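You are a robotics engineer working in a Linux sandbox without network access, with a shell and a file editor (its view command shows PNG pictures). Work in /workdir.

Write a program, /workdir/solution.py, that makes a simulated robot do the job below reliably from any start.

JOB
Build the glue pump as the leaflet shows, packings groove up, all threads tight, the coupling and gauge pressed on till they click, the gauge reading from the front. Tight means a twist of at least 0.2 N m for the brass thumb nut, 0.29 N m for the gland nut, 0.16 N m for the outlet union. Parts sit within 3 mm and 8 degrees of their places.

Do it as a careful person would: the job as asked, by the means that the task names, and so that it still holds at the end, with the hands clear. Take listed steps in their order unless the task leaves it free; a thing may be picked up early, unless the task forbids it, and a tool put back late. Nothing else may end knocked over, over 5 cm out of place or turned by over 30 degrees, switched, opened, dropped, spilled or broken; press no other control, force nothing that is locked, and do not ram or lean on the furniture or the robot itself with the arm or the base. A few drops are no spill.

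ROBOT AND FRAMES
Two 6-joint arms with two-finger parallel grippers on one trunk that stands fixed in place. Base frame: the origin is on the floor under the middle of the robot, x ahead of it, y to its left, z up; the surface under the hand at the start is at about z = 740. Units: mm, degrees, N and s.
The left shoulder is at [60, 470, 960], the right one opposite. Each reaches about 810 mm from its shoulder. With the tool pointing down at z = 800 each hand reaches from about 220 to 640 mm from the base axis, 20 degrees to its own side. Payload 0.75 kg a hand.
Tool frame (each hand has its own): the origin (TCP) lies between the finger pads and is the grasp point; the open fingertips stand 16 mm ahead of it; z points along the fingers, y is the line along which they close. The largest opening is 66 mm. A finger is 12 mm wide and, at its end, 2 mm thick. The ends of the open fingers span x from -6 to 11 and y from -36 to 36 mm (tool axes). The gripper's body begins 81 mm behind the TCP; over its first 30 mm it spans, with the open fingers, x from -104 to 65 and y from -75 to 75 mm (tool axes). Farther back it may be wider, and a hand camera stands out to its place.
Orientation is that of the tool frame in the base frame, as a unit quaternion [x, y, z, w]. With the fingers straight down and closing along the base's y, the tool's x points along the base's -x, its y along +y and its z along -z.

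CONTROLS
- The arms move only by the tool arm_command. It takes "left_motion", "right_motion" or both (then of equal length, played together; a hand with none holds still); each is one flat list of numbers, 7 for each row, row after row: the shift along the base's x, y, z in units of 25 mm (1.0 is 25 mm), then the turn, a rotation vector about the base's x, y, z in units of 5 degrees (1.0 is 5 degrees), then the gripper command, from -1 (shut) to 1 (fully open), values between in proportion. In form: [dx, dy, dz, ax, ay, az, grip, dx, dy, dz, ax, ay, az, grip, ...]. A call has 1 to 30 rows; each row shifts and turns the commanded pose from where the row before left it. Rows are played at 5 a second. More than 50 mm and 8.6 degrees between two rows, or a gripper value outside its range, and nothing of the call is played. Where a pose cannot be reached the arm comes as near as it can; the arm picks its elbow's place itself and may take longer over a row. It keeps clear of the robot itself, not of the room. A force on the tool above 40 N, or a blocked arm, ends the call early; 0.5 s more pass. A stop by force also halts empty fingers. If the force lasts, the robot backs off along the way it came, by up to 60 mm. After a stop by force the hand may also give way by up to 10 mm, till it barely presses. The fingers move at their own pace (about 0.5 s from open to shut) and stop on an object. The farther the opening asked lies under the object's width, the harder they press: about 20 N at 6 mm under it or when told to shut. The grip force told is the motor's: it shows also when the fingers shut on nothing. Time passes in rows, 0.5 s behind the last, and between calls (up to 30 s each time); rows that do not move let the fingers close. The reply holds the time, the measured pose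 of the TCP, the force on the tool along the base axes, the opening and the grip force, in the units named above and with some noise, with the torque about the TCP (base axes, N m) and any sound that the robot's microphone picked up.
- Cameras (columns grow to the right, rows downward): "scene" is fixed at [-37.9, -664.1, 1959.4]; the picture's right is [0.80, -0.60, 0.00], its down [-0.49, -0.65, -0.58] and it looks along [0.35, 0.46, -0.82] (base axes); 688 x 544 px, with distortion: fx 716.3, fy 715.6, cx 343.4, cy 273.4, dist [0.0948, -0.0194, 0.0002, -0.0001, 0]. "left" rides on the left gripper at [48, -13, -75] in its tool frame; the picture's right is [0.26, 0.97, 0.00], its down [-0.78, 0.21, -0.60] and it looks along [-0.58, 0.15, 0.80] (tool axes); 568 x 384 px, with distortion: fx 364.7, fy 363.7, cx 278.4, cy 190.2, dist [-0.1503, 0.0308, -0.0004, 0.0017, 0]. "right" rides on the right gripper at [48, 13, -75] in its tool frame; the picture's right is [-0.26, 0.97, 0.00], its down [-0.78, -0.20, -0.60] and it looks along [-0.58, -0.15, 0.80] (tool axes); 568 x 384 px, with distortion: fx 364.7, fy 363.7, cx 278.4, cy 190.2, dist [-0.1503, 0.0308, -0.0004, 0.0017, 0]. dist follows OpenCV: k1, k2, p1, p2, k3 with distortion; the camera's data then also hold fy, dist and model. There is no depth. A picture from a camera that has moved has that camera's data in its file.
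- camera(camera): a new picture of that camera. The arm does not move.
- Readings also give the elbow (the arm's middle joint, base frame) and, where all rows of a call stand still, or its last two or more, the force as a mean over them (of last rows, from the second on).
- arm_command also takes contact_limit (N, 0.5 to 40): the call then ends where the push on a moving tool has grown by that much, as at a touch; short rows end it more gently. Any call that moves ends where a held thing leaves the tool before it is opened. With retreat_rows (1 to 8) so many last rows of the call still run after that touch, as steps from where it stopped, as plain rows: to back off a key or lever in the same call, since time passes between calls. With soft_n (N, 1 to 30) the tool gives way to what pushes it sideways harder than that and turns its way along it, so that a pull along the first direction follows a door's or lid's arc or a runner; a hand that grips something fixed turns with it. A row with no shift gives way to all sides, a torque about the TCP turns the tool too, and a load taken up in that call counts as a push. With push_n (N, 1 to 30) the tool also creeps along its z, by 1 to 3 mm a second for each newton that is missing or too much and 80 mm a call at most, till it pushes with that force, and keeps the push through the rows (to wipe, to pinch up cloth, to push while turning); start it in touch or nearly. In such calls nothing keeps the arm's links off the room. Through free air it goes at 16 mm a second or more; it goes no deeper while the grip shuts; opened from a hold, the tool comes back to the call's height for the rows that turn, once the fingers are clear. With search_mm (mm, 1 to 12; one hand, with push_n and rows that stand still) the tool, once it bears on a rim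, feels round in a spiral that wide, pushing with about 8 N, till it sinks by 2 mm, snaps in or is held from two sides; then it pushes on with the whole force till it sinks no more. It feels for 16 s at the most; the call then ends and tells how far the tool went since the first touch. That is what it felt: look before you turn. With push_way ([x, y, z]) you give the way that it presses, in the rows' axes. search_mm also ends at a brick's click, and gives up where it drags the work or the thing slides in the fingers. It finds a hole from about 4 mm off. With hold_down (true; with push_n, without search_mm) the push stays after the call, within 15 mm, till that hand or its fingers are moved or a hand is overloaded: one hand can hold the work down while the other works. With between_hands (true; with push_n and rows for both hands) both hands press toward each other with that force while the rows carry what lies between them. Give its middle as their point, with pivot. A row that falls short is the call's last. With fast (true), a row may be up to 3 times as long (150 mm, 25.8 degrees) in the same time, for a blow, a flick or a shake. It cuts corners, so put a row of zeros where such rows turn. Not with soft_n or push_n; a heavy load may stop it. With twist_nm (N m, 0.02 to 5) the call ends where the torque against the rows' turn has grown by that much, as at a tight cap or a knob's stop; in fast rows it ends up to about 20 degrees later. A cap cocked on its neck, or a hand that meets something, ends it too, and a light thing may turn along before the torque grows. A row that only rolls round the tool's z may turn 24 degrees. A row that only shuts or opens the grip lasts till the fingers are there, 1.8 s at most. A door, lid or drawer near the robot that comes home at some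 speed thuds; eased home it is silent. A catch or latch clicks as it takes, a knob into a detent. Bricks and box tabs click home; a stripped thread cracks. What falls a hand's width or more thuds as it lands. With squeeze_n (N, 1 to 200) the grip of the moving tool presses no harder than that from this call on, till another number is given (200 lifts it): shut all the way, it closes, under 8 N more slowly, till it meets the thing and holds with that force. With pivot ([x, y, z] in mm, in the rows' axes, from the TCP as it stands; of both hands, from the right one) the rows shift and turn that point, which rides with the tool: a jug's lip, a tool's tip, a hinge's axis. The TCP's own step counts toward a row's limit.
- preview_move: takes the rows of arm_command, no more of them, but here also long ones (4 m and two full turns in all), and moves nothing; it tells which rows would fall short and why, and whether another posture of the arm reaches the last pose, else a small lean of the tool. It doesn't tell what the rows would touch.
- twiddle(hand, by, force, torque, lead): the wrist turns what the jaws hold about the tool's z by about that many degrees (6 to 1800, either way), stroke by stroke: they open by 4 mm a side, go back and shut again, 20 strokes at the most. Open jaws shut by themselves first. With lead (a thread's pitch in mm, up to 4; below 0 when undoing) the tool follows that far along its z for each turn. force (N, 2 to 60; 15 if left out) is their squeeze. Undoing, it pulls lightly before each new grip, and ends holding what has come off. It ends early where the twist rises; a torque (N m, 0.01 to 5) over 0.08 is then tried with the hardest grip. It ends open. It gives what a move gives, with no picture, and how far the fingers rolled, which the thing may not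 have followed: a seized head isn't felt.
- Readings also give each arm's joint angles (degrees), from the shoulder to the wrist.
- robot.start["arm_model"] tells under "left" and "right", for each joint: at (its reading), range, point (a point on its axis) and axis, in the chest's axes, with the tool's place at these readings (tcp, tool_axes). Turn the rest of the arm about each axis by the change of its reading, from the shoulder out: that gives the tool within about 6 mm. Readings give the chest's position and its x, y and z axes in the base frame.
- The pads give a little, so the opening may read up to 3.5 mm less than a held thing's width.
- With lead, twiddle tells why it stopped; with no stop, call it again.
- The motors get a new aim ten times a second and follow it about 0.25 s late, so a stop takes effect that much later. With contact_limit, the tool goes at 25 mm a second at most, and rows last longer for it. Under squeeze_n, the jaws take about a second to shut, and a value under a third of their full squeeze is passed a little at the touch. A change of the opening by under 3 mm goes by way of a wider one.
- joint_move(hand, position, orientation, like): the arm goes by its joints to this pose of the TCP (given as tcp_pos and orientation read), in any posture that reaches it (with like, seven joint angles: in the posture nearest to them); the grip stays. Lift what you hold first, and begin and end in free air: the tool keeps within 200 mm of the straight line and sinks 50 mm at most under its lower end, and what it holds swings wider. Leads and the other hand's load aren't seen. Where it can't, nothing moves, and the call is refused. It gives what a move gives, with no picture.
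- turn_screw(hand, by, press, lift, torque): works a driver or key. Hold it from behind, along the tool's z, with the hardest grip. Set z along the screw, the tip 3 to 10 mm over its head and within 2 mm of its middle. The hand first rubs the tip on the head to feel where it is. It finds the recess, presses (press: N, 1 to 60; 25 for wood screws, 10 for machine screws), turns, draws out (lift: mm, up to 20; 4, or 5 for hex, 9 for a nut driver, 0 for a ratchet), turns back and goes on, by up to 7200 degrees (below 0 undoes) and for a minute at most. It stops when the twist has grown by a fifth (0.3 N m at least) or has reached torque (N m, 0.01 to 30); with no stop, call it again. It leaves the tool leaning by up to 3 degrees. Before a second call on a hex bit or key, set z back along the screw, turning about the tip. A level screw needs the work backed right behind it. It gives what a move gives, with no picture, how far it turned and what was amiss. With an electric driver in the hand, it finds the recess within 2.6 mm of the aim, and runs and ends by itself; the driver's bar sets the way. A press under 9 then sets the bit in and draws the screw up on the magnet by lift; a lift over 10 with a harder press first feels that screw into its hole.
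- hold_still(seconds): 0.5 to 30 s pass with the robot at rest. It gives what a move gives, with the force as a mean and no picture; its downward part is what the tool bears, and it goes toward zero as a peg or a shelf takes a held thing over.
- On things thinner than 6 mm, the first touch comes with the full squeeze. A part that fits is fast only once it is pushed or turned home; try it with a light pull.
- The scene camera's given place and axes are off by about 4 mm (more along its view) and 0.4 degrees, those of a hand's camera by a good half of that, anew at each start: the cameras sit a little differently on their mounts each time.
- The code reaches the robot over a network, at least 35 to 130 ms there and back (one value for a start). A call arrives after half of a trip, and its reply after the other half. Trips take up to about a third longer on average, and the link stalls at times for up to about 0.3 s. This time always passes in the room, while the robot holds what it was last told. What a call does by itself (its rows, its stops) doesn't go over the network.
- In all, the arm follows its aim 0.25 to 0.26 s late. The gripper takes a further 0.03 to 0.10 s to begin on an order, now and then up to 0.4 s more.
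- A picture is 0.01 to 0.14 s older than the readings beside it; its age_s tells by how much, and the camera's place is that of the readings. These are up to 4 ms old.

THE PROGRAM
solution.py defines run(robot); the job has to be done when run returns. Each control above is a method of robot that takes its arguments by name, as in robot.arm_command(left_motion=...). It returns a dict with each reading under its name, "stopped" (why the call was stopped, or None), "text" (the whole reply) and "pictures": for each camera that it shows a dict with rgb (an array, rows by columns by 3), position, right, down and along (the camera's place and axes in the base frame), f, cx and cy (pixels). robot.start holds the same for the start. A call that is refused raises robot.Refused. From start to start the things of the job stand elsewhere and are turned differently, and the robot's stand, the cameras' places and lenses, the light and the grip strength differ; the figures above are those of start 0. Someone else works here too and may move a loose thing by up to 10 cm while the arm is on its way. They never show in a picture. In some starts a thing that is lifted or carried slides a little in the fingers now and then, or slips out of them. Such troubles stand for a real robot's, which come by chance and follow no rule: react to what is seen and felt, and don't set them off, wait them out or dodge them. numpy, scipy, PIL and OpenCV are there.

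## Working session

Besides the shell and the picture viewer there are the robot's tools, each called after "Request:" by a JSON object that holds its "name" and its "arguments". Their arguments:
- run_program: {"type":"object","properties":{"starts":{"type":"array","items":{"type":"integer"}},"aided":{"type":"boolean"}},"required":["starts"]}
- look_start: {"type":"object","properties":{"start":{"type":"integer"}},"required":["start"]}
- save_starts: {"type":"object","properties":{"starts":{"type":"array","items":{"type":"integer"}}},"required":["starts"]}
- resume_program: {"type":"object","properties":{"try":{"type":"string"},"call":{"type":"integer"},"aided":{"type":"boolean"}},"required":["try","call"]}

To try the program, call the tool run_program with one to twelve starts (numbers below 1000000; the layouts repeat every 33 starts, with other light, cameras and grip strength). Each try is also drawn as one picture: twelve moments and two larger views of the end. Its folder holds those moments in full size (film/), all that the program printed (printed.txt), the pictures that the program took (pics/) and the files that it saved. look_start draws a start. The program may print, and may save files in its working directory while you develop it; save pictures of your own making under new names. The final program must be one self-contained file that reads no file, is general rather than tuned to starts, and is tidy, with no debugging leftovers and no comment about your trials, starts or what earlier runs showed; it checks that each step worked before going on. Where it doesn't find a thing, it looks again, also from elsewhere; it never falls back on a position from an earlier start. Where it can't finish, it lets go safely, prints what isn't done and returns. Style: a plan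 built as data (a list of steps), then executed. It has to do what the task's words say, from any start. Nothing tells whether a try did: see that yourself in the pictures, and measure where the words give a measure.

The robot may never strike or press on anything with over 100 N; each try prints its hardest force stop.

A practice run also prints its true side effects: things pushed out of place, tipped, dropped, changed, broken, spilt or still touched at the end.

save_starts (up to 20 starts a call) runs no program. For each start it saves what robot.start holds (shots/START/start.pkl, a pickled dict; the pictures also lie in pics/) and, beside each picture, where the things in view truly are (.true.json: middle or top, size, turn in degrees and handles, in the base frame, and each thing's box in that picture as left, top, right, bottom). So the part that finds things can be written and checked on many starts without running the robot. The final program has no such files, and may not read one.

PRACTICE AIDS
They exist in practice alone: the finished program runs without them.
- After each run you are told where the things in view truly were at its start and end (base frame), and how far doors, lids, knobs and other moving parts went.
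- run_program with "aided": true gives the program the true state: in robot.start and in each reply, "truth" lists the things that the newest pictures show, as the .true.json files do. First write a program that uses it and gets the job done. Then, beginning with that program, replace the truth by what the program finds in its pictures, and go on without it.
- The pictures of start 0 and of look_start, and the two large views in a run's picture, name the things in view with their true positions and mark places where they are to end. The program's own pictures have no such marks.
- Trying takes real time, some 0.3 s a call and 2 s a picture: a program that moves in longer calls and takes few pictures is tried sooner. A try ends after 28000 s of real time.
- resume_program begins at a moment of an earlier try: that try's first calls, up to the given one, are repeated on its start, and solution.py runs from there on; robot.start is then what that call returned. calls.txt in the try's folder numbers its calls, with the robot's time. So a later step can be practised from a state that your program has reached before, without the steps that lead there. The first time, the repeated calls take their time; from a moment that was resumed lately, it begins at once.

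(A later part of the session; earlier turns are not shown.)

```bash
cd /workdir; cat src/d_world.py
```

```text
from c_sight import *
from scipy.optimize import linear_sum_assignment


# ------------------------------------------------------------------ the table

AT_TIPS = 48


class Sighting:
    """Where one picture showed a part, kept in the camera's frame so that calibration can move it."""

    def __init__(self, view, body, merit, landmark=None):
        self.view, self.kind, self.merit, self.landmark = view, body.kind, merit, landmark
        self.local = (body.mark() - view.eye) @ view.axes

    def ray(self):
        return self.view.axes @ self.local

    def place(self):
        ray = self.ray()
        return self.view.eye + ray * (TABLE + self.kind.mark[2] - self.view.eye[2]) / ray[2] - self.kind.mark


def calibrate(arms, sightings, tolerance):
    """Fits the arms' joint and camera errors, and the landmarks' places, to the sightings."""
    landmarks = list({id(s.landmark): s.landmark for s in sightings}.values())
    prior = np.tile(np.array([0.6, 0.6, 0.6, 2, 2, 2, 1.5, 1.5, 1.5, 0.3, 0.3, 0.3, 5, 1.5, 1.5]), 2) ** -2
    for _ in range(3):
        normal = np.diag(np.r_[prior, np.full(2 * len(landmarks), 1e-4)])
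        pull = np.r_[-prior * np.concatenate([arm.errors for arm in arms]), np.zeros(2 * len(landmarks))]
        for sighting in sightings:
            view, ray = sighting.view, sighting.ray()
            depth, lever = norm(ray), view.eye + ray - view.at
            sight = np.outer(ray, ray) / depth ** 2
            whiten = (np.eye(3) - sight) / (0.1 + depth / 1200) + sight / (depth * (0.01 + depth / 1500 / sighting.kind.face[2]))
            miss = whiten @ (sighting.landmark.mark() - view.eye - ray)
            rates, first, own = np.zeros((3, len(pull))), 15 * arms.index(view.arm), 30 + 2 * landmarks.index(sighting.landmark)
            rates[:, first:first + 15] = np.c_[np.radians(view.jacobian[:3] + cross(view.jacobian[3:].T, lever).T),
                                               view.hand, np.radians(cross(view.hand.T, ray).T), np.eye(3)]
            rates[:, own:own + 2] = -np.eye(3)[:, :2]
            rates, weight = whiten @ rates, 1 / (1 + miss @ miss / tolerance ** 2)
            normal += weight * rates.T @ rates
            pull += weight * rates.T @ miss
            sighting.miss = miss
        step = np.linalg.solve(normal, pull)
        for arm, change in zip(arms, step[:30].reshape(2, 15)):
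            arm.errors += change
        for landmark, change in zip(landmarks, step[30:].reshape(-1, 2)):
            landmark.base[:2] += change
        for view in {s.view for s in sightings}:
            view.place()
    return normal


def gather(sightings, radius):
    """Gives the sightings of one part a common landmark; returns those seen more than once."""
    kept, left = [], [(s, s.place()) for s in sightings]
    while left:
        groups = [[(s, p) for s, p in left if s.kind is seed.kind and norm(p - at) < radius] for seed, at in left]
        group = max(groups, key=lambda members: sum(s.merit for s, _ in members))
        if len(group) < 2:
            break
        landmark = Body(group[0][0].kind, np.median([p for _, p in group], 0))
        for sighting, _ in group:
            sighting.landmark = landmark
            kept.append(sighting)
        left = [(s, p) for s, p in left if not any(s is member for member, _ in group)]
    return kept


def sightings_in(view, kinds):
    """All that looks like one of these kinds of part, the likeliest first."""
    found = []
    for score, guess in view.candidates(kinds):
        core = guess.kind.pieces[0][0] if guess.kind.pieces else guess.kind
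        body = view.fit(Body(core, guess.base), reach=2, doubt=(5, 5, 4, 1, 1, 1))
        if score * body.support > 0.1:
            found.append(Sighting(view, Body(guess.kind, body.base, body.axes), score * body.support))
    found.sort(key=lambda s: -s.merit * (0.3 if s.kind.ball else 1))
    kept = []
    for sighting in found:
        ray = sighting.ray() / norm(sighting.ray())
        rivals = [other for other in kept if norm(cross(ray, other.ray())) < 0.8 * other.kind.face[2] + 5]
        if all(other.kind.ball or (sighting.merit > 0.7 * other.merit and not sighting.kind.ball) for other in rivals):
            kept.append(sighting)
    return kept


def name_parts(sightings, kinds):
    """One place for each of the kinds listed, so that the sightings agree best with them."""
    spots = []
    for sighting in sorted(sightings, key=lambda s: -s.merit):
        near = [spot for spot in spots if norm(spot[0].place() - sighting.place()) < 12]
        near[0].append(sighting) if near else spots.append([sighting])
    merits = np.array([[sum(s.merit for s in spot if s.kind is kind) for kind in kinds] for spot in spots])
    parts = []
    for row, column in zip(*linear_sum_assignment(np.sqrt(merits.reshape(-1, len(kinds))), maximize=True)):
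        if merits[row, column] > 0.17:
            own = [s for s in spots[row] if s.kind is kinds[column]]
            parts.append(Body(kinds[column], np.average([s.place() for s in own], 0, [s.merit ** 3 for s in own])))
    return parts


class World:
    """What is known of the table: the parts, the wall, the leaflet and the arms' errors."""

    CELL = 5.0
    GRID = np.dstack([*np.mgrid[150:900:CELL, -650:850:CELL], np.full((150, 300), TABLE)])

    def __init__(self, arms):
        self.arms, self.parts, self.pump = arms, [], None
        self.bare = np.zeros(self.GRID.shape[:2], bool)

    def take_stock(self, views, sightings):
        """Calibrates the arms on the survey's pictures and lists their parts; tells whether all were found."""
        clear = [s for s in sightings if s.merit > 0.25 and not s.kind.ball]
        for radius, tolerance in (30, 15), (20, 6), (10, 3), (5, 2):
            calibrate(self.arms, gather(clear, radius), tolerance)
        kinds = [FOOT] + [kind for kind, count in LOOSE.items() for _ in range(count)]
        tall = [part for part in name_parts(sightings, kinds) if part.kind.height > 40]
        for part in tall:
            self.find_heading(part, views)
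        sightings = [s for s in sightings if not s.kind.ball or not any(
            part.blocks(s.place() + s.kind.mark + np.eye(3) * 2, s.view.eye).any() for part in tall)]
        self.parts = name_parts(sightings, kinds)
        for part in self.parts:
            self.find_heading(part, views)
        anchors = []
        for part in self.parts:
            for kind, at in part.kind.pieces or [(part.kind, (0, 0, 0))]:
                landmark = Body(kind, part.point(*at), part.axes) if part.kind.pieces else part
                anchors += self.anchors(views, landmark, [other for other in self.parts if other is not part])
        calibrate(self.arms, anchors, 2)
        for part in self.parts:
            if part.kind.pieces:
                self.refit(part, views)
        self.map_table(views)
        self.pump = next((part for part in self.parts if part.kind is FOOT), None)
        return len(self.parts) == len(kinds)

    @staticmethod
    def anchors(views, landmark, others):
        """The close, clear sightings of a landmark."""
        mark = landmark.mark()
        others = [other for other in others if norm(other.base - landmark.base) < other.kind.radius + other.kind.height + 30]
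        for view in views:
            if not landmark.kind.ball and norm(mark - view.eye) < 480 and view.shows(view.pixels(mark[None]))[0]:
                body = view.fit(landmark, others, doubt=(2, 2, 3, 0.2, 0.2, 1))
                if body.support > 0.45 and body.shown > 0.7:
                    yield Sighting(view, body, body.support, landmark)

    @staticmethod
    def find_heading(part, views):
        near = [view for view in views if norm(part.mark() - view.eye) < 480] or views
        if part.kind is GAUGE:
            part.axes = spin(np.argmax(sum(view.needle(part) for view in near)) - NEEDLE)
        elif part.kind.pieces:
            part.axes = spin(np.argmax(sum(view.turned_to_fit(part) for view in near)))

    @staticmethod
    def refit(part, views):
        fits = [view.fit(part, reach=2) for view in views if norm(part.mark() - view.eye) < 480]
        best = max(fits + [part], key=lambda fit: fit.support * fit.shown)
        part.base, part.axes = best.base, best.axes

    def map_table(self, views):
        """Finds the bare table, and from it the wall at its end and the leaflet."""
        x, y = self.GRID[..., 0], self.GRID[..., 1]
        surely = (x > 380) & (y > -400) & (y < 580) & ((x < 570) | (abs(y - 50) > 280))
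        for view in views:
            pixels = view.pixels(self.GRID)
            seen = view.shows(pixels) & (norm(self.GRID - view.eye, axis=2) < 520)
            colours = sample(cv2.blur(view.rgb, (3, 3)), pixels)
            table = seen & (likeness(colours, view.table_colour())["table"] > 0.5) & (colours.min(2) < 235)
            if (seen & surely).sum() > 500 and table[seen & surely].mean() > 0.4:
                self.bare |= ndimage.binary_opening(table, iterations=2)
        ends = (y[0] > 560) & (self.bare[(x[:, 0] > 350) & (x[:, 0] < 750)].mean(0) < 0.25)
        self.wall = y[0][ends].min(initial=850) - self.CELL
        taken = ~self.bare
        for *at, radius, _ in pillars_of(self.parts):
            taken &= norm(self.GRID[..., :2] - at, axis=2) > radius + 12
        leaflet = ndimage.binary_opening(taken & (x > 530) & (y > -300) & (y < 400), iterations=5)
        leaflet = leaflet.astype(np.uint8)
        if leaflet.any():
            cv2.fillConvexPoly(leaflet, cv2.convexHull(cv2.findNonZero(leaflet)), 1)
        self.from_leaflet = (ndimage.distance_transform_edt(1 - leaflet) - ndimage.distance_transform_edt(leaflet)) * self.CELL
        self.from_clutter = (ndimage.distance_transform_edt(~ndimage.binary_opening(taken, iterations=2)) - 0.5) * self.CELL

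    def distances(self, field, points):
        return ndimage.map_coordinates(field, ((points[:, :2] - self.GRID[0, 0, :2]) / self.CELL).T, order=1, mode="nearest")

    def room(self, points):
        """How far these points keep from the wall and the leaflet, which leans back."""
        leaflet = self.distances(self.from_leaflet, points) + np.minimum((points[:, 2] - TABLE) / 5, 15)
        return min((self.wall - points[:, 1]).min(), leaflet.min())

    def crowding(self, points, pillars):
        """A penalty for these points of a hand coming near the pillars, other clutter, the wall or the leaflet."""
        height = points[:, 2] - TABLE
        gaps = [np.maximum(self.distances(self.from_clutter, points), height - 13).min() + 4, height[AT_TIPS:].min() + 4]
        aside, over = gaps_between(points, pillars, 8, 6)
        gaps.append(np.maximum(aside, 1.5 * over).min(initial=99))
        return max(8 - min(gaps), 0) ** 2 * 1.5 + max(35 - self.room(points), 0) ** 2 / 10

    def ground(self, points):
        """The spots of the table, or of the pump's foot, under these points."""
        on_plate = (abs((points - self.pump.base) @ self.pump.axes[:, :2] - [0, 11]) < [115, 53]).all(-1)
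        return points * [1, 1, 0] + np.multiply.outer(TABLE + PLATE * on_plate, UP)

    def strays(self, view):
        """Spots of the ground on which the view shows something besides the known parts."""
        cells = self.ground(self.GRID.reshape(-1, 3))
        pixels = view.pixels(cells[None])
        edgy = cv2.dilate(norm(view.field, axis=2), np.ones((5, 5))) > 0.4
        found = (view.shows(pixels) & (sample(edgy.astype(np.uint8), pixels) > 0))[0]
        found &= (norm(cells - view.eye, axis=1) < 520) & (self.distances(self.from_clutter, cells) > 6)
        for *at, radius, top in pillars_of(self.parts):
            spots = cells[found]
            upward = (view.eye - spots)[:, :2] * ((top - spots[:, 2]) / (view.eye[2] - spots[:, 2]))[:, None]
            share = np.clip(((at - spots[:, :2]) * upward).sum(1) / ((upward ** 2).sum(1) + 1e-6), 0, 1)
            found[found] = (norm(spots[:, :2] + share[:, None] * upward - at, axis=1) > radius + 6) | (top < spots[:, 2] + 4)
        found = found.reshape(self.GRID.shape[:2])
        labels = ndimage.label(ndimage.binary_dilation(found, iterations=2))[0] * found
        sizes = np.bincount(labels[found], minlength=1)
        return [cells[labels.ravel() == label].mean(0) for label in np.argsort(-sizes)[:5] if sizes[label] > 2]


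    def free_spots(self, part, wanted, *ways):
        """A few places on the bare table, with the wanted room round them, well within the reach of the arms."""
        spots = self.GRID[::4, ::4].reshape(-1, 3)
        room = np.minimum(self.distances(self.from_clutter, spots), spots[:, 0] - 230)
        for *at, radius, top in pillars_of(self.parts):
            room = np.minimum(room, norm(spots[:, :2] - at, axis=1) - radius - min(top - TABLE, 90) / 3)
        room -= part.kind.radius
        costs = np.maximum(wanted - room, 0) ** 2 / 5 + 1e4 * (room < 12) + norm(spots - part.base, axis=1) / 50
        for arm, lean in ways:
            reach = norm((spots - arm.shoulder)[:, :2], axis=1) - WRIST * np.sin(np.radians(abs(lean)))
            costs += np.maximum(reach - 500, 0) ** 2 / 150
        for _ in range(3):
            spot = spots[costs.argmin()]
            if costs.min() < 1e4:
                yield spot
            costs += 1e4 * (norm(spots - spot, axis=1) < 60)


def pillars_of(bodies):
    return np.vstack([np.zeros((0, 4))] + [body.columns() for body in bodies])


def gaps_between(points, pillars, wide, high):
    """How far beside and above each pillar each point lies, for those that may come that near."""
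    points = points[points[:, 2] < pillars[:, 3].max(initial=0) + high]
    reach = pillars[:, 2:3] + wide
    near = (pillars[:, :2] + reach > points[:, :2].min(0, initial=1e4)) & (pillars[:, :2] - reach < points[:, :2].max(0, initial=-1e4))
    x, y, radius, top = pillars[near.all(1)].T[:, :, None]
    return np.hypot(points[:, 0] - x, points[:, 1] - y) - radius, points[:, 2] - top


@lru_cache(None)
def hand_points(opening):
    """Points over the hand's surface, in the tool's frame; the first AT_TIPS of them lie on the fingertips."""
    stations = np.array([[np.interp(-z, -FINGER[:, 0], column) for column in FINGER.T] for z in np.arange(16, -78, -6)])
    points = [(x, side * (opening / 2 + y), z) for z, x0, x1, *ys in stations for x in np.linspace(x0, x1, 4)
              for y in ys for side in (-1, 1)]
    for x0, x1, half, z0, z1 in ((-20, 20, 76, -100, -80), (42, 66, 25, -93, -72), (-112, -20, 32, -140, -79),
                                 (-35, 35, 35, -220, -100)):
        points += [(x, y, z) for x in np.linspace(x0, x1, 7) for y in np.linspace(-half, half, 9) for z in (z0, z1)]
    return np.array(points)
```

```bash
cd /workdir; cat src/e_hands.py
```

```text
from d_world import *
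from collections import namedtuple
from itertools import product


# ------------------------------------------------------------------ looking, picking and placing

SURVEY = [(460, 140, 990, -75, 15), (425, 205, 1010, -110, -20), (275, 210, 1005, -75, -15), (270, 110, 1000, -15, -15),
          (290, 390, 1025, -20, -20), (325, 405, 955, 75, -10), (500, 400, 990, 70, -15), (385, 460, 1000, 25, -10),
          (510, 480, 1000, -45, -15), (520, 310, 1005, -15, 15)]
PARK = (310, 420, 1040, -15, 0)
TIPS = 16.0
BEARINGS = np.arange(0, 360, 12)
LEANS = (0, 8, -12, 15, 22, 29, 36, 43, 50, 57)


def into_body(arm, joints):
    """How far each point of the hand lies behind, and below, the edge of the room that the robot keeps round its body."""
    position, axes, _ = arm.forward(joints)
    x, y, z = (position + hand_points(WIDEST) @ axes.T).T
    return np.array([183 - x, np.where(abs(abs(y) - 470) < 130, 940, 840) - z])


class Grip:
    """How an upright part is held: its width there, and the fingertips' height above its underside."""

    def __init__(self, width, height, spare=14.0, squeeze=200, x=3.5, y=0.0):
        self.width, self.height, self.open, self.squeeze = width, height, min(width + spare, WIDEST), squeeze
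        self.x, self.y = x, y

    def holds(self, opening):
        return max(self.width - 4, 2) < opening < self.width + 2.5

    def tool_at(self, body, axes):
        """Where the tool stands with the lowest corner of its tips at the grip's height."""
        lean = -axes[2, 0]
        return body.base + (self.height + 4.7 * abs(lean) - 4.5 * lean ** 2) * UP - axes @ [self.x + 4.5 * lean, self.y, TIPS]


class TurningGrip(Grip):
    """How a part that has fallen over is held: across its axis, at that height on it."""

    def tool_at(self, body, axes):
        tips = body.point(0, 0, self.height) + 3 * axes[:, 2]
        tips[2] = max(tips[2], TABLE + 1.5 + 4.7 * abs(axes[2, 0]))
        return tips - axes @ [4.4, 0, TIPS]


GRIPS = {SEAT: Grip(30, 9), LARGE_BALL: Grip(19, 6), CAGE: Grip(37, 22), CYLINDER: Grip(44, 65),
         GASKET: Grip(4.8, 3.5, squeeze=6, x=4.4, y=25), PISTON: Grip(12, 80), CASTING: Grip(36, 26), NUT: Grip(27, 6.5),
         RING: Grip(26, 2), BLUE: Grip(26, 2), WHITE: Grip(26, 2), GLAND: Grip(46, 9), COUPLING: Grip(22, 8),
         SMALL_BALL: Grip(14, 4), UNION: Grip(30, 18.5), GAUGE: Grip(44, 18)}
TURNING_GRIPS = {kind: TurningGrip(grip.width, kind.height / 2) for kind, grip in GRIPS.items()}
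TURNING_GRIPS.update({CYLINDER: TurningGrip(47.5, 38, 18), PISTON: TurningGrip(12, 36), NUT: TurningGrip(27, 10),
                      COUPLING: TurningGrip(22, 10), UNION: TurningGrip(30, 17), GAUGE: TurningGrip(44, 21)})

# take, put: the tool's axes at both ends. where: the part as it is to be put.
Move = namedtuple("Move", "arm grip take put where")
# part: as it stood when it was taken. held: the same in the tool's frame.
Load = namedtuple("Load", "move part held")


class Hands:
    """The two arms at the table."""

    def __init__(self, robot):
        self.robot, self.heard = robot, []
        self.arms = [Arm(robot, name, self.heard) for name in ("left", "right")]
        self.world = World(self.arms)
        self.active, self.load, self.views, self.mirages = None, None, {}, []
        self.failures, self.random = 0, np.random.default_rng(0)

    def look(self, arm):
        reply = self.robot.camera(camera=arm.name)
        arm.listen(reply)
        self.views[arm] = View(arm, reply["pictures"][arm.name])
        return self.views[arm]

    @staticmethod
    def listed_pose(arm, x, y, z, bearing, lean):
        side = np.sign(arm.shoulder[1])
        return np.array([x, side * y, z], float), hand_axes(side * bearing, lean)

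    def survey(self):
        """Looks over the whole table, and once more from other places if a part is missing."""
        views, sightings = [], []
        for arm in self.arms:
            arm.regain_aim()
        self.arms[1].go(self.arms[1].swing(*self.listed_pose(self.arms[1], *PARK)))
        for shift in (0, 0, 0, 0, 0), (-15, 35, -25, 22, -3):
            for arm in self.arms:
                for pose in SURVEY:
                    arm.go(arm.swing(*self.listed_pose(arm, *np.add(pose, shift))), rest=2)
                    views.append(self.look(arm))
                    sightings += sightings_in(views[-1], [*LOOSE, FOOT])
                arm.go(arm.swing(*self.listed_pose(arm, *PARK)))
            if self.world.take_stock(views, sightings):
                break
        note("survey", views=len(views), found=len(self.world.parts), wall=self.world.wall)
        if not self.world.pump:
            raise Impasse("the pump foot was not found")

    def bodies(self, but=None):
        return [body for body in self.world.parts if body is not but]

    # ---------------------------------------------------------- getting about

    def hull(self, opening):
        """Points over the hand and what it holds, in the tool's frame."""
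        if not self.load:
            return hand_points(round(opening))
        held = self.load.held
        rims = [(x + r * np.cos(angle), y + r * np.sin(angle), z) for x, y, r, top in held.kind.columns()
                for angle in np.arange(12) * np.pi / 6 for z in (0, top)]
        return np.vstack([hand_points(round(opening)), held.base + rims @ held.axes.T])

    def park(self):
        if self.active:
            self.travel(self.active, *self.listed_pose(self.active, *PARK), WIDEST)
            self.active = None

    def travel(self, arm, position, axes, opening=None, rest=1):
        """Goes up, across and down again. A load is carried no higher than it has to be."""
        if arm is not self.active:
            self.park()
        self.active = arm
        points, pillars = self.hull(max(arm.opening, opening or 0)), pillars_of(self.bodies())

        def clear_height(joints):
            hull, (behind, below) = arm.hull(joints, points), into_body(arm, joints)
            aside, over = gaps_between(hull, pillars, 22, 1e3)
            return arm.truly(joints)[0][2] + max(TABLE + 32 - hull[:, 2].min(), 20 - over[aside < 22].min(initial=1e3),
                                                 below[behind > 2].max(initial=-1e3) + 5)

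        (at, turned), height = arm.pose(), clear_height(arm.joints)
        if at[2] < height - 8:
            arm.go(arm.line(arm.within_reach(np.r_[at[:2], height], turned), turned, 25), rest=0, learn=False)
        if not arm.sure:
            arm.regain_aim()
        arm.grip = arm.grip if opening is None else opening
        track = self.track(arm, position, axes, points)
        poses = [arm.truly(joints)[:2] for joints in track]
        along = np.cumsum([0] + [norm((b[0] - a[0])[:2]) + norm(turn_between(a[1], b[1])) for a, b in zip(poses, poses[1:])])
        heights, levels = np.array([clear_height(joints) for joints in track]), np.array([at[2] for at, _ in poses])
        if self.load:
            levels[1:-1] = TABLE
        else:
            levels = np.maximum(levels, np.minimum(levels + np.minimum(along, along[-1] - along) / 2, TABLE + 145))
        heights = (np.maximum(heights, levels) - 1.2 * np.maximum(abs(along - along[:, None]) - 20, 0)).max(1)
        path = [arm.solve(arm.within_reach(np.r_[at[:2], height], turned), turned, joints)
                for (at, turned), height, joints in zip(poses, heights, track)]
        arm.go(path[int(heights[0] < levels[0] + 8):] + arm.line(position, axes, 25, path[-1]), rest)

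    def track(self, arm, position, axes, points):
        """Motor angles for the way across: direct, or else drawn back from the wall and the leaflet."""
        track = [arm.joints] + arm.swing(position, axes)
        room = [self.world.room(arm.hull(joints, points)) for joints in track]
        if min(room) < min(room[0], room[-1], 33) - 3:
            (at, turned), limits = arm.pose(), np.array([450, self.world.wall - 150, 2000])
            track = [arm.joints] + arm.line(np.minimum(at, limits), turned, 38)
            track += arm.swing(np.minimum(position, limits), axes, track[-1])
            track += arm.line(position, axes, 38, track[-1])
        return track

    # ---------------------------------------------------------- choosing a hold

    def awkwardness(self, arm, lean, body, grip, bodies, bearings, rise=40.0):
        """For each of the bearings, what speaks against holding the body so; 100 is too much."""
        points, costs = hand_points(round(grip.open)), np.full(len(bearings), 1000.0)
        pillars = pillars_of(bodies)
        pillars = pillars[norm(pillars[:, :2] - body.base[:2], axis=1) > 4]
        for index, bearing in enumerate(bearings):
            axes = hand_axes(bearing, lean)
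            position = grip.tool_at(body, axes)
            wrist = position - WRIST * axes[:, 2] - arm.shoulder
            stretch = max(norm(wrist), norm(wrist + rise * UP))
            if stretch < REACH + 8 and norm(wrist[:2]) > 130:
                try:
                    joints = arm.solve(position, axes)
                except Trouble:
                    continue
                margin = np.minimum(joints - arm.limits[:, 0], arm.limits[:, 1] - joints)
                costs[index] = (max(stretch - 530, 0) ** 2 / 100 + (np.maximum(25 - margin, 0) ** 2).sum() / 4
                                + max(28 - joints[4], 0) ** 2 / 3 + max(into_body(arm, joints).min(0).max() + 6, 0) ** 2
                                + abs(joints[5]) / 50 + abs(joints[3]) / 10
                                + self.world.crowding(arm.hull(joints, points), pillars))
        return costs + 4 * min(self.failures, 4) * self.random.random(len(costs))

    @staticmethod
    def best_leg(kind, take, put):
        """The cheapest pair of bearings that leaves the part turned as wanted: (cost, to take, to put)."""
        total = take[:, None] + put + 1e4 * ((BEARINGS[:, None] - BEARINGS) % (kind.period or 12) != 0)
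        first, second = np.unravel_index(total.argmin(), total.shape)
        return total.min(), BEARINGS[first], BEARINGS[second]

    def plan_move(self, part, goal, rise):
        """How to bring an upright part to goal, or first to a free spot from which that is easier."""
        kind, grip, bodies = part.kind, GRIPS[part.kind], self.bodies(part)
        take, put, choices = {}, {}, []
        for lean in LEANS:
            if choices and min(choice[0][0] for choice in choices) < min(lean ** 2 / 30, lean ** 2 / 125 + 25):
                break
            for way in ((arm, lean) for arm in self.arms):
                take[way] = self.awkwardness(*way, part, grip, bodies, part.heading() + BEARINGS) + lean ** 2 / 125
                put[way] = self.awkwardness(*way, goal, grip, bodies, goal.heading() + BEARINGS, rise) + lean ** 2 / 40
                choices.append((self.best_leg(kind, take[way], put[way]), way, goal))
        leg, way, where = min(choices, key=lambda choice: choice[0])
        giver, taker = min(take, key=lambda way: take[way].min()), min(put, key=lambda way: put[way].min())
        least = leg[0] - 25
        if take[giver].min() + put[taker].min() < least:
            for spot in self.world.free_spots(part, 35, giver, taker):
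                down, up = (self.awkwardness(*way, Body(kind, spot), grip, bodies, BEARINGS) for way in (giver, taker))
                for steps in range(len(BEARINGS) if kind.period else 1):
                    first = self.best_leg(kind, take[giver], np.roll(down, -steps))
                    total = first[0] + self.best_leg(kind, np.roll(up, -steps), put[taker])[0]
                    if total < least:
                        least, leg, way, where = total, first, giver, Body(kind, spot, spin(BEARINGS[steps]))
        note("plan", kind=kind.name, arm=way[0].name, lean=way[1], cost=leg[0], relay=None if where is goal else where.base)
        if leg[0] > 500:
            raise Impasse(f"no hand can move the {kind.name} to its place")
        return Move(way[0], grip, hand_axes(part.heading() + leg[1], way[1]), hand_axes(where.heading() + leg[2], way[1]), where)

    def plan_turn(self, part):
        """How to bring a part that has fallen over nearer to standing: the hand leans one way to take it, the other to put it."""
        kind, grip, bodies, choices = part.kind, TURNING_GRIPS[part.kind], self.bodies(part), []

        def costs(arm, side, change, body, headings):
            return self.awkwardness(arm, 7 + side * change / 2, body, grip, bodies, headings + 90 - 90 * side)

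        headings = BEARINGS if part.tilt() > 160 else np.array([part.heading()])
        for arm, rest in product(self.arms, kind.rests()):
            change = np.clip(part.tilt() - rest[0], 0, 92)
            takes = {side: costs(arm, side, -change, part, headings) for side in (1, -1)}
            if not -10 < part.tilt() - rest[0] < 105 or rest[0] > 160 or min(map(min, takes.values())) > 500:
                continue
            for spot in self.world.free_spots(part, 60, (arm, 0)):
                body, onward = resting(kind, rest, 0, spot), 0
                if rest[0]:
                    onward = 30 + np.min([costs(*way, -min(rest[0], 92), body, BEARINGS) for way in product(self.arms, (1, -1))], 0)
                for side, take in takes.items():
                    put = costs(arm, side, change, body, BEARINGS) + onward
                    first, second, back = headings[take.argmin()], BEARINGS[put.argmin()], 90 - 90 * side
                    choices.append((take.min() + put.min(), Move(arm, grip, hand_axes(first + back, 7 - side * change / 2),
                                    hand_axes(second + back, 7 + side * change / 2), resting(kind, rest, second, spot))))
        cost, move = min(choices, key=lambda choice: choice[0], default=(1e4, None))
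        note("turn", kind=kind.name, cost=cost, tilt=part.tilt(), to=move and (move.arm.name, round(move.where.tilt()), move.where.base, round(move.take[2, 0], 2)))
        if cost > 800:
            raise Impasse(f"no hand can stand the {kind.name} up again")
        return move

    # ---------------------------------------------------------- looking closely

    def look_from(self, arm, poses, body, worth):
        """Takes a picture of the body from the best of these (position, axes, merit); worth rates what each would show."""
        opening = arm.opening if self.load else WIDEST
        view, points = self.views[arm].imagined(arm.joints, opening), self.hull(opening)
        pillars, choices = pillars_of(self.bodies(body) + [body]), []
        near = [other for other in self.bodies(body) if norm((other.base - body.base)[:2]) < other.kind.radius + other.kind.height]
        for wanted, axes, merit in poses:
            position = arm.within_reach(wanted, axes)
            try:
                joints = arm.solve(position, axes)
            except Trouble:
                continue
            held = [self.in_world(self.load.held, position, axes)] if self.load else []
            margin = np.minimum(joints - arm.limits[:, 0], arm.limits[:, 1] - joints).min()
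            choices.append((merit * worth(view.imagined(joints, opening), near + held) - max(10 - margin, 0) ** 2
                            - self.world.crowding(arm.hull(joints, points), pillars) - max(20 - joints[4], 0) ** 2
                            - max(into_body(arm, joints).min(0).max() + 4, 0) ** 2, position, axes))
        if not choices:
            raise Trouble(f"the {arm.name} hand cannot look at the {body.kind.name}")
        self.travel(arm, *max(choices, key=lambda choice: choice[0])[1:], None if self.load else WIDEST, rest=2)
        return self.look(arm)

    def look_at(self, arm, body, axes):
        """Takes a close, steep picture of the body, if that can be with the tool turned like these axes."""
        spot, turns = np.r_[body.middle()[:2], body.columns()[:, 3].max()], [(axes, 1)]
        if axes[2, 0] < -0.2:
            outward = heading(spot - arm.shoulder)
            turns += [(hand_axes(heading(axes[:, 1]) - 90), 0.9)]
            turns += [(hand_axes(outward, lean) @ spin(roll), 0.75) for lean in (20, 42) for roll in (-150, 150)]
        poses = [(spot + turned @ [max(22, body.kind.radius) + x, y, -z], turned, merit * (1 - np.hypot(x, y) / 150))
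                 for turned, merit in turns for x in (-20, 0, 20) for y in (-20, 0, 20) for z in (50, 75, 105, 140)]

        def worth(view, others):
            sight = view.eye - spot
            return 700 * view.edges(body, others, 8)[3] * max(sight[2], 0) ** 1.5 / norm(sight) ** 2

        return self.look_from(arm, poses, body, worth)

    def vantages(self, spot):
        """Places from which to look for something near that spot, and then anywhere."""
        arm = min(self.arms, key=lambda arm: norm(spot - arm.shoulder))
        for swerve, back, height in (0, 70, 980), (-70, 110, 990), (70, 110, 990), (0, 190, 1010), (0, 0, 1000):
            axes = hand_axes(heading(spot - arm.shoulder) + swerve, -12)
            position = np.r_[np.clip(spot[:2] + back * axes[:2, 0], [260, -600], [500, self.world.wall - 140]), height]
            yield arm, arm.within_reach(position, axes), axes
        for arm in sorted(self.arms, key=lambda other: other is not arm):
            for pose in SURVEY:
                yield arm, *self.listed_pose(arm, *pose)

    def search_for(self, kind, spot, fell):
        """Finds a part that is no longer where it was, however it lies."""
        for vantage in self.vantages(spot):
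            self.travel(*vantage, WIDEST, rest=2)
            view = self.look(vantage[0])
            found = [view.lying_at(kind, stray, self.bodies(), 8 + kind.height / 4, kind.rests()) for stray in self.world.strays(view)]
            found += [view.fit(Body(kind, sighting.place()), self.bodies()) for sighting in sightings_in(view, [*LOOSE, FOOT])
                      if sighting.kind is kind and sighting.merit > 0.2]
            note("search", view, *found, ev=[round(body.evidence) for body in found])
            taken = self.mirages + [body.middle() for body in self.bodies()]
            found = [body for body in found if body.support > 0.36 and body.shown > 0.6
                     and all(norm(body.middle() - other) > 10 for other in taken)]
            if found:
                part = max(found, key=lambda body: body.evidence)
                part.fell = fell or part.tilt() > 25
                if part.tilt() < 25:
                    self.world.find_heading(part, [view])
                self.world.parts.append(part)
                return part
        raise Impasse(f"the {kind.name} was not found")

    def see_closely(self, arm, part, axes):
        """The part as a close picture shows it."""
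        view, kind = self.look_at(arm, part, axes), part.kind
        seen = view.fit(part, self.bodies(part), reach=8)
        if part.fell and len(kind.rests()) > 1:
            sight, ground = part.middle() - view.eye, self.world.ground(part.middle())
            seen = view.lying_at(kind, view.eye + sight * (ground - view.eye)[2] / sight[2], self.bodies(part), 10, kind.rests())
            if not 25 < seen.tilt() < 160:
                seen.axes = spin(part.heading() - seen.heading()) @ seen.axes
        if kind is GAUGE and seen.tilt() < 25:
            self.world.find_heading(seen, [view])
        note("pick", view, seen, moved=seen.base - part.base, yaw=seen.heading(), tilt=seen.tilt(), truth=lab_truth(self.robot, seen))
        return seen

    # ---------------------------------------------------------- taking and leaving

    def fetch(self, part, goal, rise):
        """Takes the part so that it can be put at goal, first standing it up or handing it over if need be."""
        for _ in range(12):
            move = self.plan_turn(part) if part.tilt() > 25 else self.plan_move(part, goal, rise)
            seen = self.see_closely(move.arm, part, move.take)
            if seen.support < (0.4 if part.kind.ball else 0.28):
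                self.world.parts.remove(part)
                self.mirages.append(part.middle())
                part = self.search_for(part.kind, part.base, part.fell)
                continue
            turned, tipped = wrap(seen.heading() - part.heading()), seen.tilt() - part.tilt()
            part.base, part.axes = seen.base, seen.axes
            if abs(turned) < 12 and abs(tipped) < 12:
                self.pick(part, move._replace(take=spin(turned) @ move.take))
                if move.where is goal:
                    return
                self.set_down(move.where, move.put)
        raise Trouble(f"the {part.kind.name} could not be picked up")

    def reach_round(self, arm, part, grip, axes):
        """Brings the open fingers down on both sides of the part."""
        position = grip.tool_at(part, axes)
        self.travel(arm, np.r_[position[:2], part.columns()[:, 3].max() + 11 - (axes @ [grip.x, 0, TIPS])[2]], axes, grip.open)
        arm.trim(np.zeros(3), position, 0.9)
        arm.descend(np.zeros(3), position)

    @staticmethod
    def close_on(arm, part, grip):
        arm.set_grip(0, squeeze_n=grip.squeeze)
        if not grip.holds(arm.opening):
            raise Trouble(f"the fingers did not close on the {part.kind.name}")

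    @staticmethod
    def open_off(arm, part, grip):
        position, axes = arm.pose()
        arm.set_grip(grip.width + 10)
        arm.lift(max(part.columns()[:, 3].max() + 12 - (position + TIPS * axes[:, 2])[2], 12), 15, learn=False)

    def pick(self, part, move):
        arm, fell, part.fell = move.arm, part.fell, True
        self.reach_round(arm, part, move.grip, move.take)
        position, turned = arm.pose()
        self.close_on(arm, part, move.grip)
        note("grip", opening=arm.opening, force=arm.reply[arm.name + "_finger_force"], miss=position - move.grip.tool_at(part, move.take))
        part.fell, base = fell, (part.base - position) @ turned * [1, 0, 1] + [0, move.grip.y, 0]
        self.world.parts.remove(part)
        self.load = Load(move, part, Body(part.kind, base, turned.T @ part.axes))
        arm.lift(32, 12)

    def set_down(self, where, axes):
        arm, part, point = self.active, self.load.part, self.load.held.base
        self.travel(arm, where.base + 14 * UP - axes @ point, axes)
        arm.descend(point, where.base + 0.5 * UP)
        part.base, part.axes = where.base, where.axes
        self.world.parts.append(part)
        self.let_go()

    def let_go(self):
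        (move, _, held), self.load = self.load, None
        self.open_off(move.arm, self.in_world(held, *move.arm.pose()), move.grip)

    @staticmethod
    def in_world(held, position, axes):
        return Body(held.kind, position + axes @ held.base, axes @ held.axes)

    def see_held(self, view):
        """Learns from the picture how the part sits in the fingers."""
        held = self.load.held
        doubt = (1.5, 0.3, 1, 0.01, 0.01, 0.01) if held.kind.ball else (2, 1.5, 1, 1, 3, 3)
        seen = view.fit(self.in_world(held, view.at, view.hand), reach=3, doubt=doubt, frame=view.hand)
        if held.kind is GAUGE:
            seen.axes = spin(wrap(np.argmax(view.needle(seen)) - NEEDLE - seen.heading())) @ seen.axes
        base, axes = (seen.base - view.at) @ view.hand, view.hand.T @ seen.axes
        note("held", view, seen, moved=base - held.base, tilt=turn_between(held.axes, axes))
        if seen.support > 0.28:
            held.base, held.axes = base, axes
        return self.in_world(held, view.at, view.hand)
```

```bash
cd /workdir; cat src/f_job.py
```

```text
from e_hands import *


# ------------------------------------------------------------------ the job

# at: the part's place in the foot's frame. entries: the heights of its underside at which it starts onto something.
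# release: the height at which the fingers leave it. thread: its turns, and the twist that counts as tight.
Step = namedtuple("Step", "kind at entries release put_on fasten thread", defaults=[None, None])

PLAN = [
    Step(SEAT, (0, 0, 20), [26.5], 20, "seat"),
    Step(LARGE_BALL, (0, 0, 30.5), [36], 32, "drop"),
    Step(CAGE, (0, 0, 28), [49, 36], 28, "seat"),
    Step(CYLINDER, (0, 0, 20), [62], 20, "seat"),
    Step(GASKET, (0, 0, 82), [96], 92.5, "hook"),
    Step(PISTON, (0, 0, 61.5), [96], 61.5, "seat"),
    Step(CASTING, (0, 0, 90), [162, 115], 90, "seat"),
    *[Step(NUT, (x, y, 107.3), [121], 114.5, "drop", "tighten", (6, 0.2)) for x, y, _ in CORNERS],
    Step(RING, (0, 0, 107), [162], 133, "drop"),
    Step(BLUE, (0, 0, 115), [162], 133, "drop"),
    Step(WHITE, (0, 0, 123), [162], 133, "drop"),
    Step(BLUE, (0, 0, 131), [162], 133, "drop"),
    Step(GLAND, (0, 0, 123), [162], 129, "drop", "tighten", (4, 0.29)),
    Step(COUPLING, (0, 0, 151.5), [162], 155, "press"),
    Step(SMALL_BALL, (*BOSS_AT[:2], 30), [34], 32.5, "drop"),
    Step(UNION, (*BOSS_AT[:2], 20.5), [44, 34], 25, "drop", "tighten", (3, 0.16)),
    Step(GAUGE, (*NIPPLE_AT[:2], 26), [38], 30, "press"),
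]


class Job(Hands):
    """Builds the pump, step by step."""

    @property
    def pump(self):
        return next(part for part in self.world.parts if len(part.kind.lines))

    def place_of(self, step, pump=None, height=None):
        pump = pump or self.pump
        return Body(step.kind, pump.point(*step.at[:2], step.at[2] if height is None else height), pump.axes)

    def pump_with(self, step, height=None):
        pieces = [*self.pump.kind.pieces, (step.kind, (*step.at[:2], step.at[2] if height is None else height))]
        return Body(Kind("pump", face=FOOT.face, pieces=pieces, lines=FOOT.lines), self.pump.base, self.pump.axes)

    def carry_out(self, step):
        self.persist(self.put_on, step)
        if step.fasten:
            self.turned = 0.0
            self.persist(getattr(self, step.fasten), step)
        self.pump.kind = self.pump_with(step).kind

    def persist(self, action, *arguments):
        for tries_left in range(3, -1, -1):
            try:
                return action(*arguments)
            except Trouble as trouble:
                print(f"{trouble}" + "; trying again" * bool(tries_left))
                note("TROUBLE", why=trouble)
                self.recover()
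                if not tries_left:
                    raise

    def recover(self):
        """Brings the hand up, and what it still holds back to where it was taken."""
        arm = self.active
        if self.load and GRIPS[self.load.part.kind].holds(arm.opening):
            arm.lift(15, 5, learn=False)
            self.set_down(self.load.part, self.load.axes)
        elif self.load:
            part, self.load = self.load.part, None
            part.base = np.r_[arm.pose()[0][:2], TABLE]
            self.world.parts.append(part)
        elif arm and arm.grip < arm.opening:
            arm.set_grip(arm.opening + 10)

    # ---------------------------------------------------------- putting a part on

    def put_on(self, step):
        parts = [part for part in self.world.parts if part.kind is step.kind]
        if not parts:
            raise Trouble(f"no {step.kind.name} was found")
        axes = self.fetch(min(parts, key=lambda part: norm(part.base - self.pump.base)), self.place_of(step))
        arm = self.active
        for _ in range(3):
            goal, axes = self.aim(arm, axes, step)
            if getattr(self, step.put_on)(arm, goal, axes, step):
                self.let_go()
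                if not step.fasten:
                    self.inspect(arm, axes, step)
                return
            note("FAILED entry", self.look(arm), truth=self.truth(goal))
            arm.relax()
            arm.lift(10, 5, learn=False)
        raise Trouble(f"the {step.kind.name} did not go on")

    def aim(self, arm, axes, step):
        """Shows the held part and its place to the camera together: (its place, the axes that hold it upright)."""
        held, entry = self.load.held, self.place_of(step, height=step.entries[0]).base
        near, level = (entry, max(32, step.kind.radius + 16)), spin(heading(axes[:, 1]) - 90)
        positions = [(entry + 26 * UP - axes @ held.base + level @ [x, y, 0], 1 - np.hypot(x, y) / 200)
                     for x in range(-16, 17, 8) for y in range(-40, 41, 10)]
        view = self.look_from(arm, positions, axes, self.pump, near)
        part = self.see_held(view)
        pump = view.fit(self.pump, [part], 4, (2, 2, 1, 0.01, 0.01, 0.6), near=near)
        goal = self.place_of(step, pump)
        note("aim", view, pump, part, moved=goal.base - self.place_of(step).base, yaw=heading(pump.axes[:, 0]) - heading(self.pump.axes[:, 0]))
        axes = turn(np.degrees(cross(axes @ held.axes[:, 2], UP))) @ axes
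        if step.kind.period:
            axes = spin(wrap(heading(goal.axes[:, 0]) - heading(axes @ held.axes[:, 0]), step.kind.period)) @ axes
        return goal, axes

    def height(self, arm):
        """How high above the table the held part's underside is."""
        return arm.rates(self.load.held.base)[0][2] - TABLE

    def enter(self, arm, goal, axes, height):
        """Starts the held part onto what stands at that height under it; tells whether it went on."""
        point, entry = self.load.held.base, np.r_[goal.base[:2], TABLE + height]
        if self.height(arm) > height + 16 and norm((arm.rates(point)[0] - entry)[:2]) > 5:
            arm.go(arm.line(entry + 16 * UP - axes @ point, axes, 15), rest=0)
        arm.go(arm.line(entry + 4.5 * UP - axes @ point, axes, 10))
        arm.trim(point, entry, 0.4, arc=True)
        self.where(arm, entry, "hover")
        arm.sink(point, entry[2] - 6)
        self.where(arm, entry, "sunk")
        for width in 1.1, 1.6:
            if self.height(arm) < height - 3.5:
                return True
            arm.sink(point, entry[2] - 6)
            arm.wiggle(width)
            self.where(arm, entry, "wiggled")
        return self.height(arm) < height - 3.5

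    def drop(self, arm, goal, axes, step):
        """Brings the held part down to where the fingers leave it; tells whether it got there."""
        point, end = self.load.held.base, np.r_[goal.base[:2], TABLE + step.release]
        if step.kind.ball:
            self.lower(arm, point, end, axes, 10)
        elif not all(self.enter(arm, goal, axes, height) for height in step.entries):
            return False
        elif self.height(arm) > step.release + 2:
            arm.go(arm.line(end - axes @ point, axes, 5), learn=False)
        self.where(arm, end, "down")
        return self.height(arm) < step.release + 5

    def seat(self, arm, goal, axes, step):
        if not all(self.enter(arm, goal, axes, height) for height in step.entries):
            return False
        point, end = self.load.held.base, np.r_[goal.base[:2], TABLE + step.release]
        arm.go(arm.line(end - axes @ point, axes, 5), learn=False)
        self.where(arm, end, "down")
        arm.push(point, end, 4)
        self.where(arm, end, "push")
        if self.height(arm) > step.release + 2:
            arm.wiggle(1.1)
            self.where(arm, end, "wiggled")
        arm.relax()
        return self.height(arm) < step.release + 3

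    def hook(self, arm, goal, axes, step):
        """Hooks the far side of a ring over a rim, and then draws the held side over it."""
        point, rim, out = self.load.held.base, np.r_[goal.base[:2], TABLE + step.entries[0]], axes[:, 1]
        tilted = turn(cross(UP, out) * 8) @ axes
        arm.go(arm.line(rim + 8 * UP + 3 * out - tilted @ point, tilted, 15))
        arm.trim(point, rim + 3 * out, 0.5)
        for down, over, turned in (1.5, 3, tilted), (2.5, -2, tilted), (3.5, -2, axes):
            arm.go(arm.line(rim - down * UP + over * out - turned @ point, turned, 2.5), learn=False)
            self.where(arm, rim, "hook")
        return self.height(arm) < step.entries[0]

    def press(self, arm, goal, axes, step):
        """Presses the held part on, harder and harder, till it is heard to click."""
        if not self.drop(arm, goal, axes, step):
            return False
        arm.heard.clear()
        for force in np.arange(3, 27, 2.5):
            arm.push(self.load.held.base, goal.base, force)
            self.where(arm, goal.base, f"press {force}")
            if arm.heard or self.height(arm) < step.at[2] - 5:
                break
        note("pressed", self.look(arm), truth=self.truth(goal), heard=arm.heard)
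        arm.relax()
        return True

    def look_at_pump(self, arm, axes, step, goal):
        top = np.r_[goal.base[:2], max(TABLE + step.entries[0], goal.base[2] + step.kind.height)]
        self.world.parts.append(goal)
        try:
            return self.look_at(arm, goal, axes, top)
        finally:
            self.world.parts.remove(goal)

    def inspect(self, arm, axes, step, height=None):
        """Looks at the part on the pump; returns it as seen."""
        goal = self.place_of(step, height=height)
        view = self.look_at_pump(arm, axes, step, goal)
        pump = view.fit(self.pump, [goal], 4, (2, 2, 1, 0.01, 0.01, 0.6), near=(goal.mark(), 75))
        note("pump", view, pump, goal, moved=pump.base - self.pump.base)
        goal = self.place_of(step, pump, height)
        fits = [view.fit(Body(step.kind, goal.base + rise * UP, goal.axes), [pump], doubt=(0.7, 0.7, 3, 2, 2, 2)) for rise in range(0, 16, 3)]
        seen = max(fits, key=lambda fit: fit.support)
        note("inspect", view, seen, pump, d=seen.base - goal.base, all=" ".join(f"{f.support:.2f}@{f.base[2] - goal.base[2]:.1f}" for f in fits), truth=self.truth(goal))
        return seen

    def where(self, arm, at, tag):
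        note(tag, d=arm.rates(self.load.held.base)[0] - at, F=np.array(arm.reply[arm.name + "_contact_force"]), op=arm.opening)

    def truth(self, goal):
        return lab_truth(self.robot, goal)

    # ---------------------------------------------------------- making it fast

    def strokes(self, part):
        """The arm, lean and bearings, from first to last, that allow the widest stroke round the part."""
        grip, choices = GRIPS[part.kind], []
        for arm in self.arms:
            for lean in LEANS:
                costs = self.awkwardness(arm, lean, Body(part.kind, part.base), grip.width + 10, self.bodies(), 25)
                for first in range(len(BEARINGS)):
                    run = np.roll(costs, -first)
                    for count in range(2, 16):
                        choices.append((run[:count + 1].max() + 250 / count + abs(lean) + 8 * (arm is not self.active),
                                        arm, lean, BEARINGS[first] + 12 * count, BEARINGS[first]))
        best = min(choices, key=lambda choice: choice[0])
        note("strokes", cost=best[0], arm=best[1].name, lean=best[2], first=best[3], last=best[4])
        return best[1:]

    def tighten(self, step):
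        """Screws the part down stroke by stroke, till the twist has risen or the pads have long slipped."""
        grip, (turns, tight) = GRIPS[step.kind], step.thread
        arm, lean, first, last = self.strokes(self.place_of(step, height=step.release))
        middle, goal = hand_axes((first + last) / 2, lean), self.place_of(step, height=step.release)
        view = self.look_at_pump(arm, middle, step, goal)
        seen = view.fit(goal, [self.pump], 6, (4, 4, 1.5, 1, 1, 1))
        note("nut", view, seen, self.pump, moved=seen.base - goal.base, truth=self.truth(goal))
        if seen.support < 0.25:
            raise Trouble(f"the {step.kind.name} is not on its thread")
        base, bearing, free, rises = seen.base, (first + last) / 2, {}, []
        descent = (step.release - step.at[2]) / turns / 360

        def turn_to(end, holding):
            path, count = [arm.joints], int(abs(end - bearing) / (14 if holding else 24)) + 1
            for between in np.linspace(bearing, end, count + 1)[1:]:
                self.turned += holding * (bearing - end) / count
                base[2] = TABLE + max(step.release - descent * self.turned, step.at[2])
                axes = hand_axes(between, lean)
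                path.append(arm.solve(grip.tool_at(base, axes), axes, path[-1]))
            arm.go(path[1:], rest=2 * holding, learn=not holding, fast=True)
            return end

        def centre():
            position, axes = arm.pose()
            base[:2] += axes[:2, 1] * ((position + TIPS * axes[:, 2] - base)[:2] @ axes[:2, 1])

        arm.grip, base[2] = grip.width + 10, TABLE + max(step.release - descent * self.turned, step.at[2])
        self.lower(arm, np.zeros(3), grip.tool_at(base, middle), middle, step.kind.height - grip.height + 7)
        while (len(rises) < 3 or max(rises) < tight) and self.turned < 400 * turns + 360:
            bearing = turn_to(first, False)
            arm.set_grip(0, squeeze_n=200)
            if not grip.holds(arm.opening):
                raise Trouble(f"the fingers did not close on the {step.kind.name}")
            centre()
            closing_in, twists = self.turned > 360 * turns - 2 * (first - last) - 30, []
            for end in np.linspace(first, last, (first - last + 8) // 30 + 1 if closing_in else 3)[1:]:
                bearing = turn_to(end, True)
                rise = arm.twist() - free.setdefault(end, arm.twist())
                twists.append(f"{arm.twist():.2f}/{rise:.2f}")
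                if rise > max(0.6 * tight, 0.12) and self.turned > 340 * turns:
                    rises.append(rise)
                    break
                centre()
            note("stroke", turned=self.turned, twists=" ".join(twists), op=arm.opening, d=arm.pose()[0] - grip.tool_at(base, arm.pose()[1]), c=base - seen.base * 0 - goal.base)
            arm.set_grip(grip.width + 10)
        turn_to((first + last) / 2, False)
        arm.lift(step.kind.height - grip.height + 12, 15, learn=False)
        note("tightened", rises=np.round(rises, 2).tolist(), turned=self.turned)
        self.inspect(arm, middle, step)


def run(robot):
    job, left = Job(robot), list(PLAN)
    try:
        job.survey()
        while left:
            job.carry_out(left[0])
            del left[0]
            note("DONE", state=job)
    except Trouble:
        print("Not done: " + ", ".join(step.kind.name for step in left))
    job.park()
```

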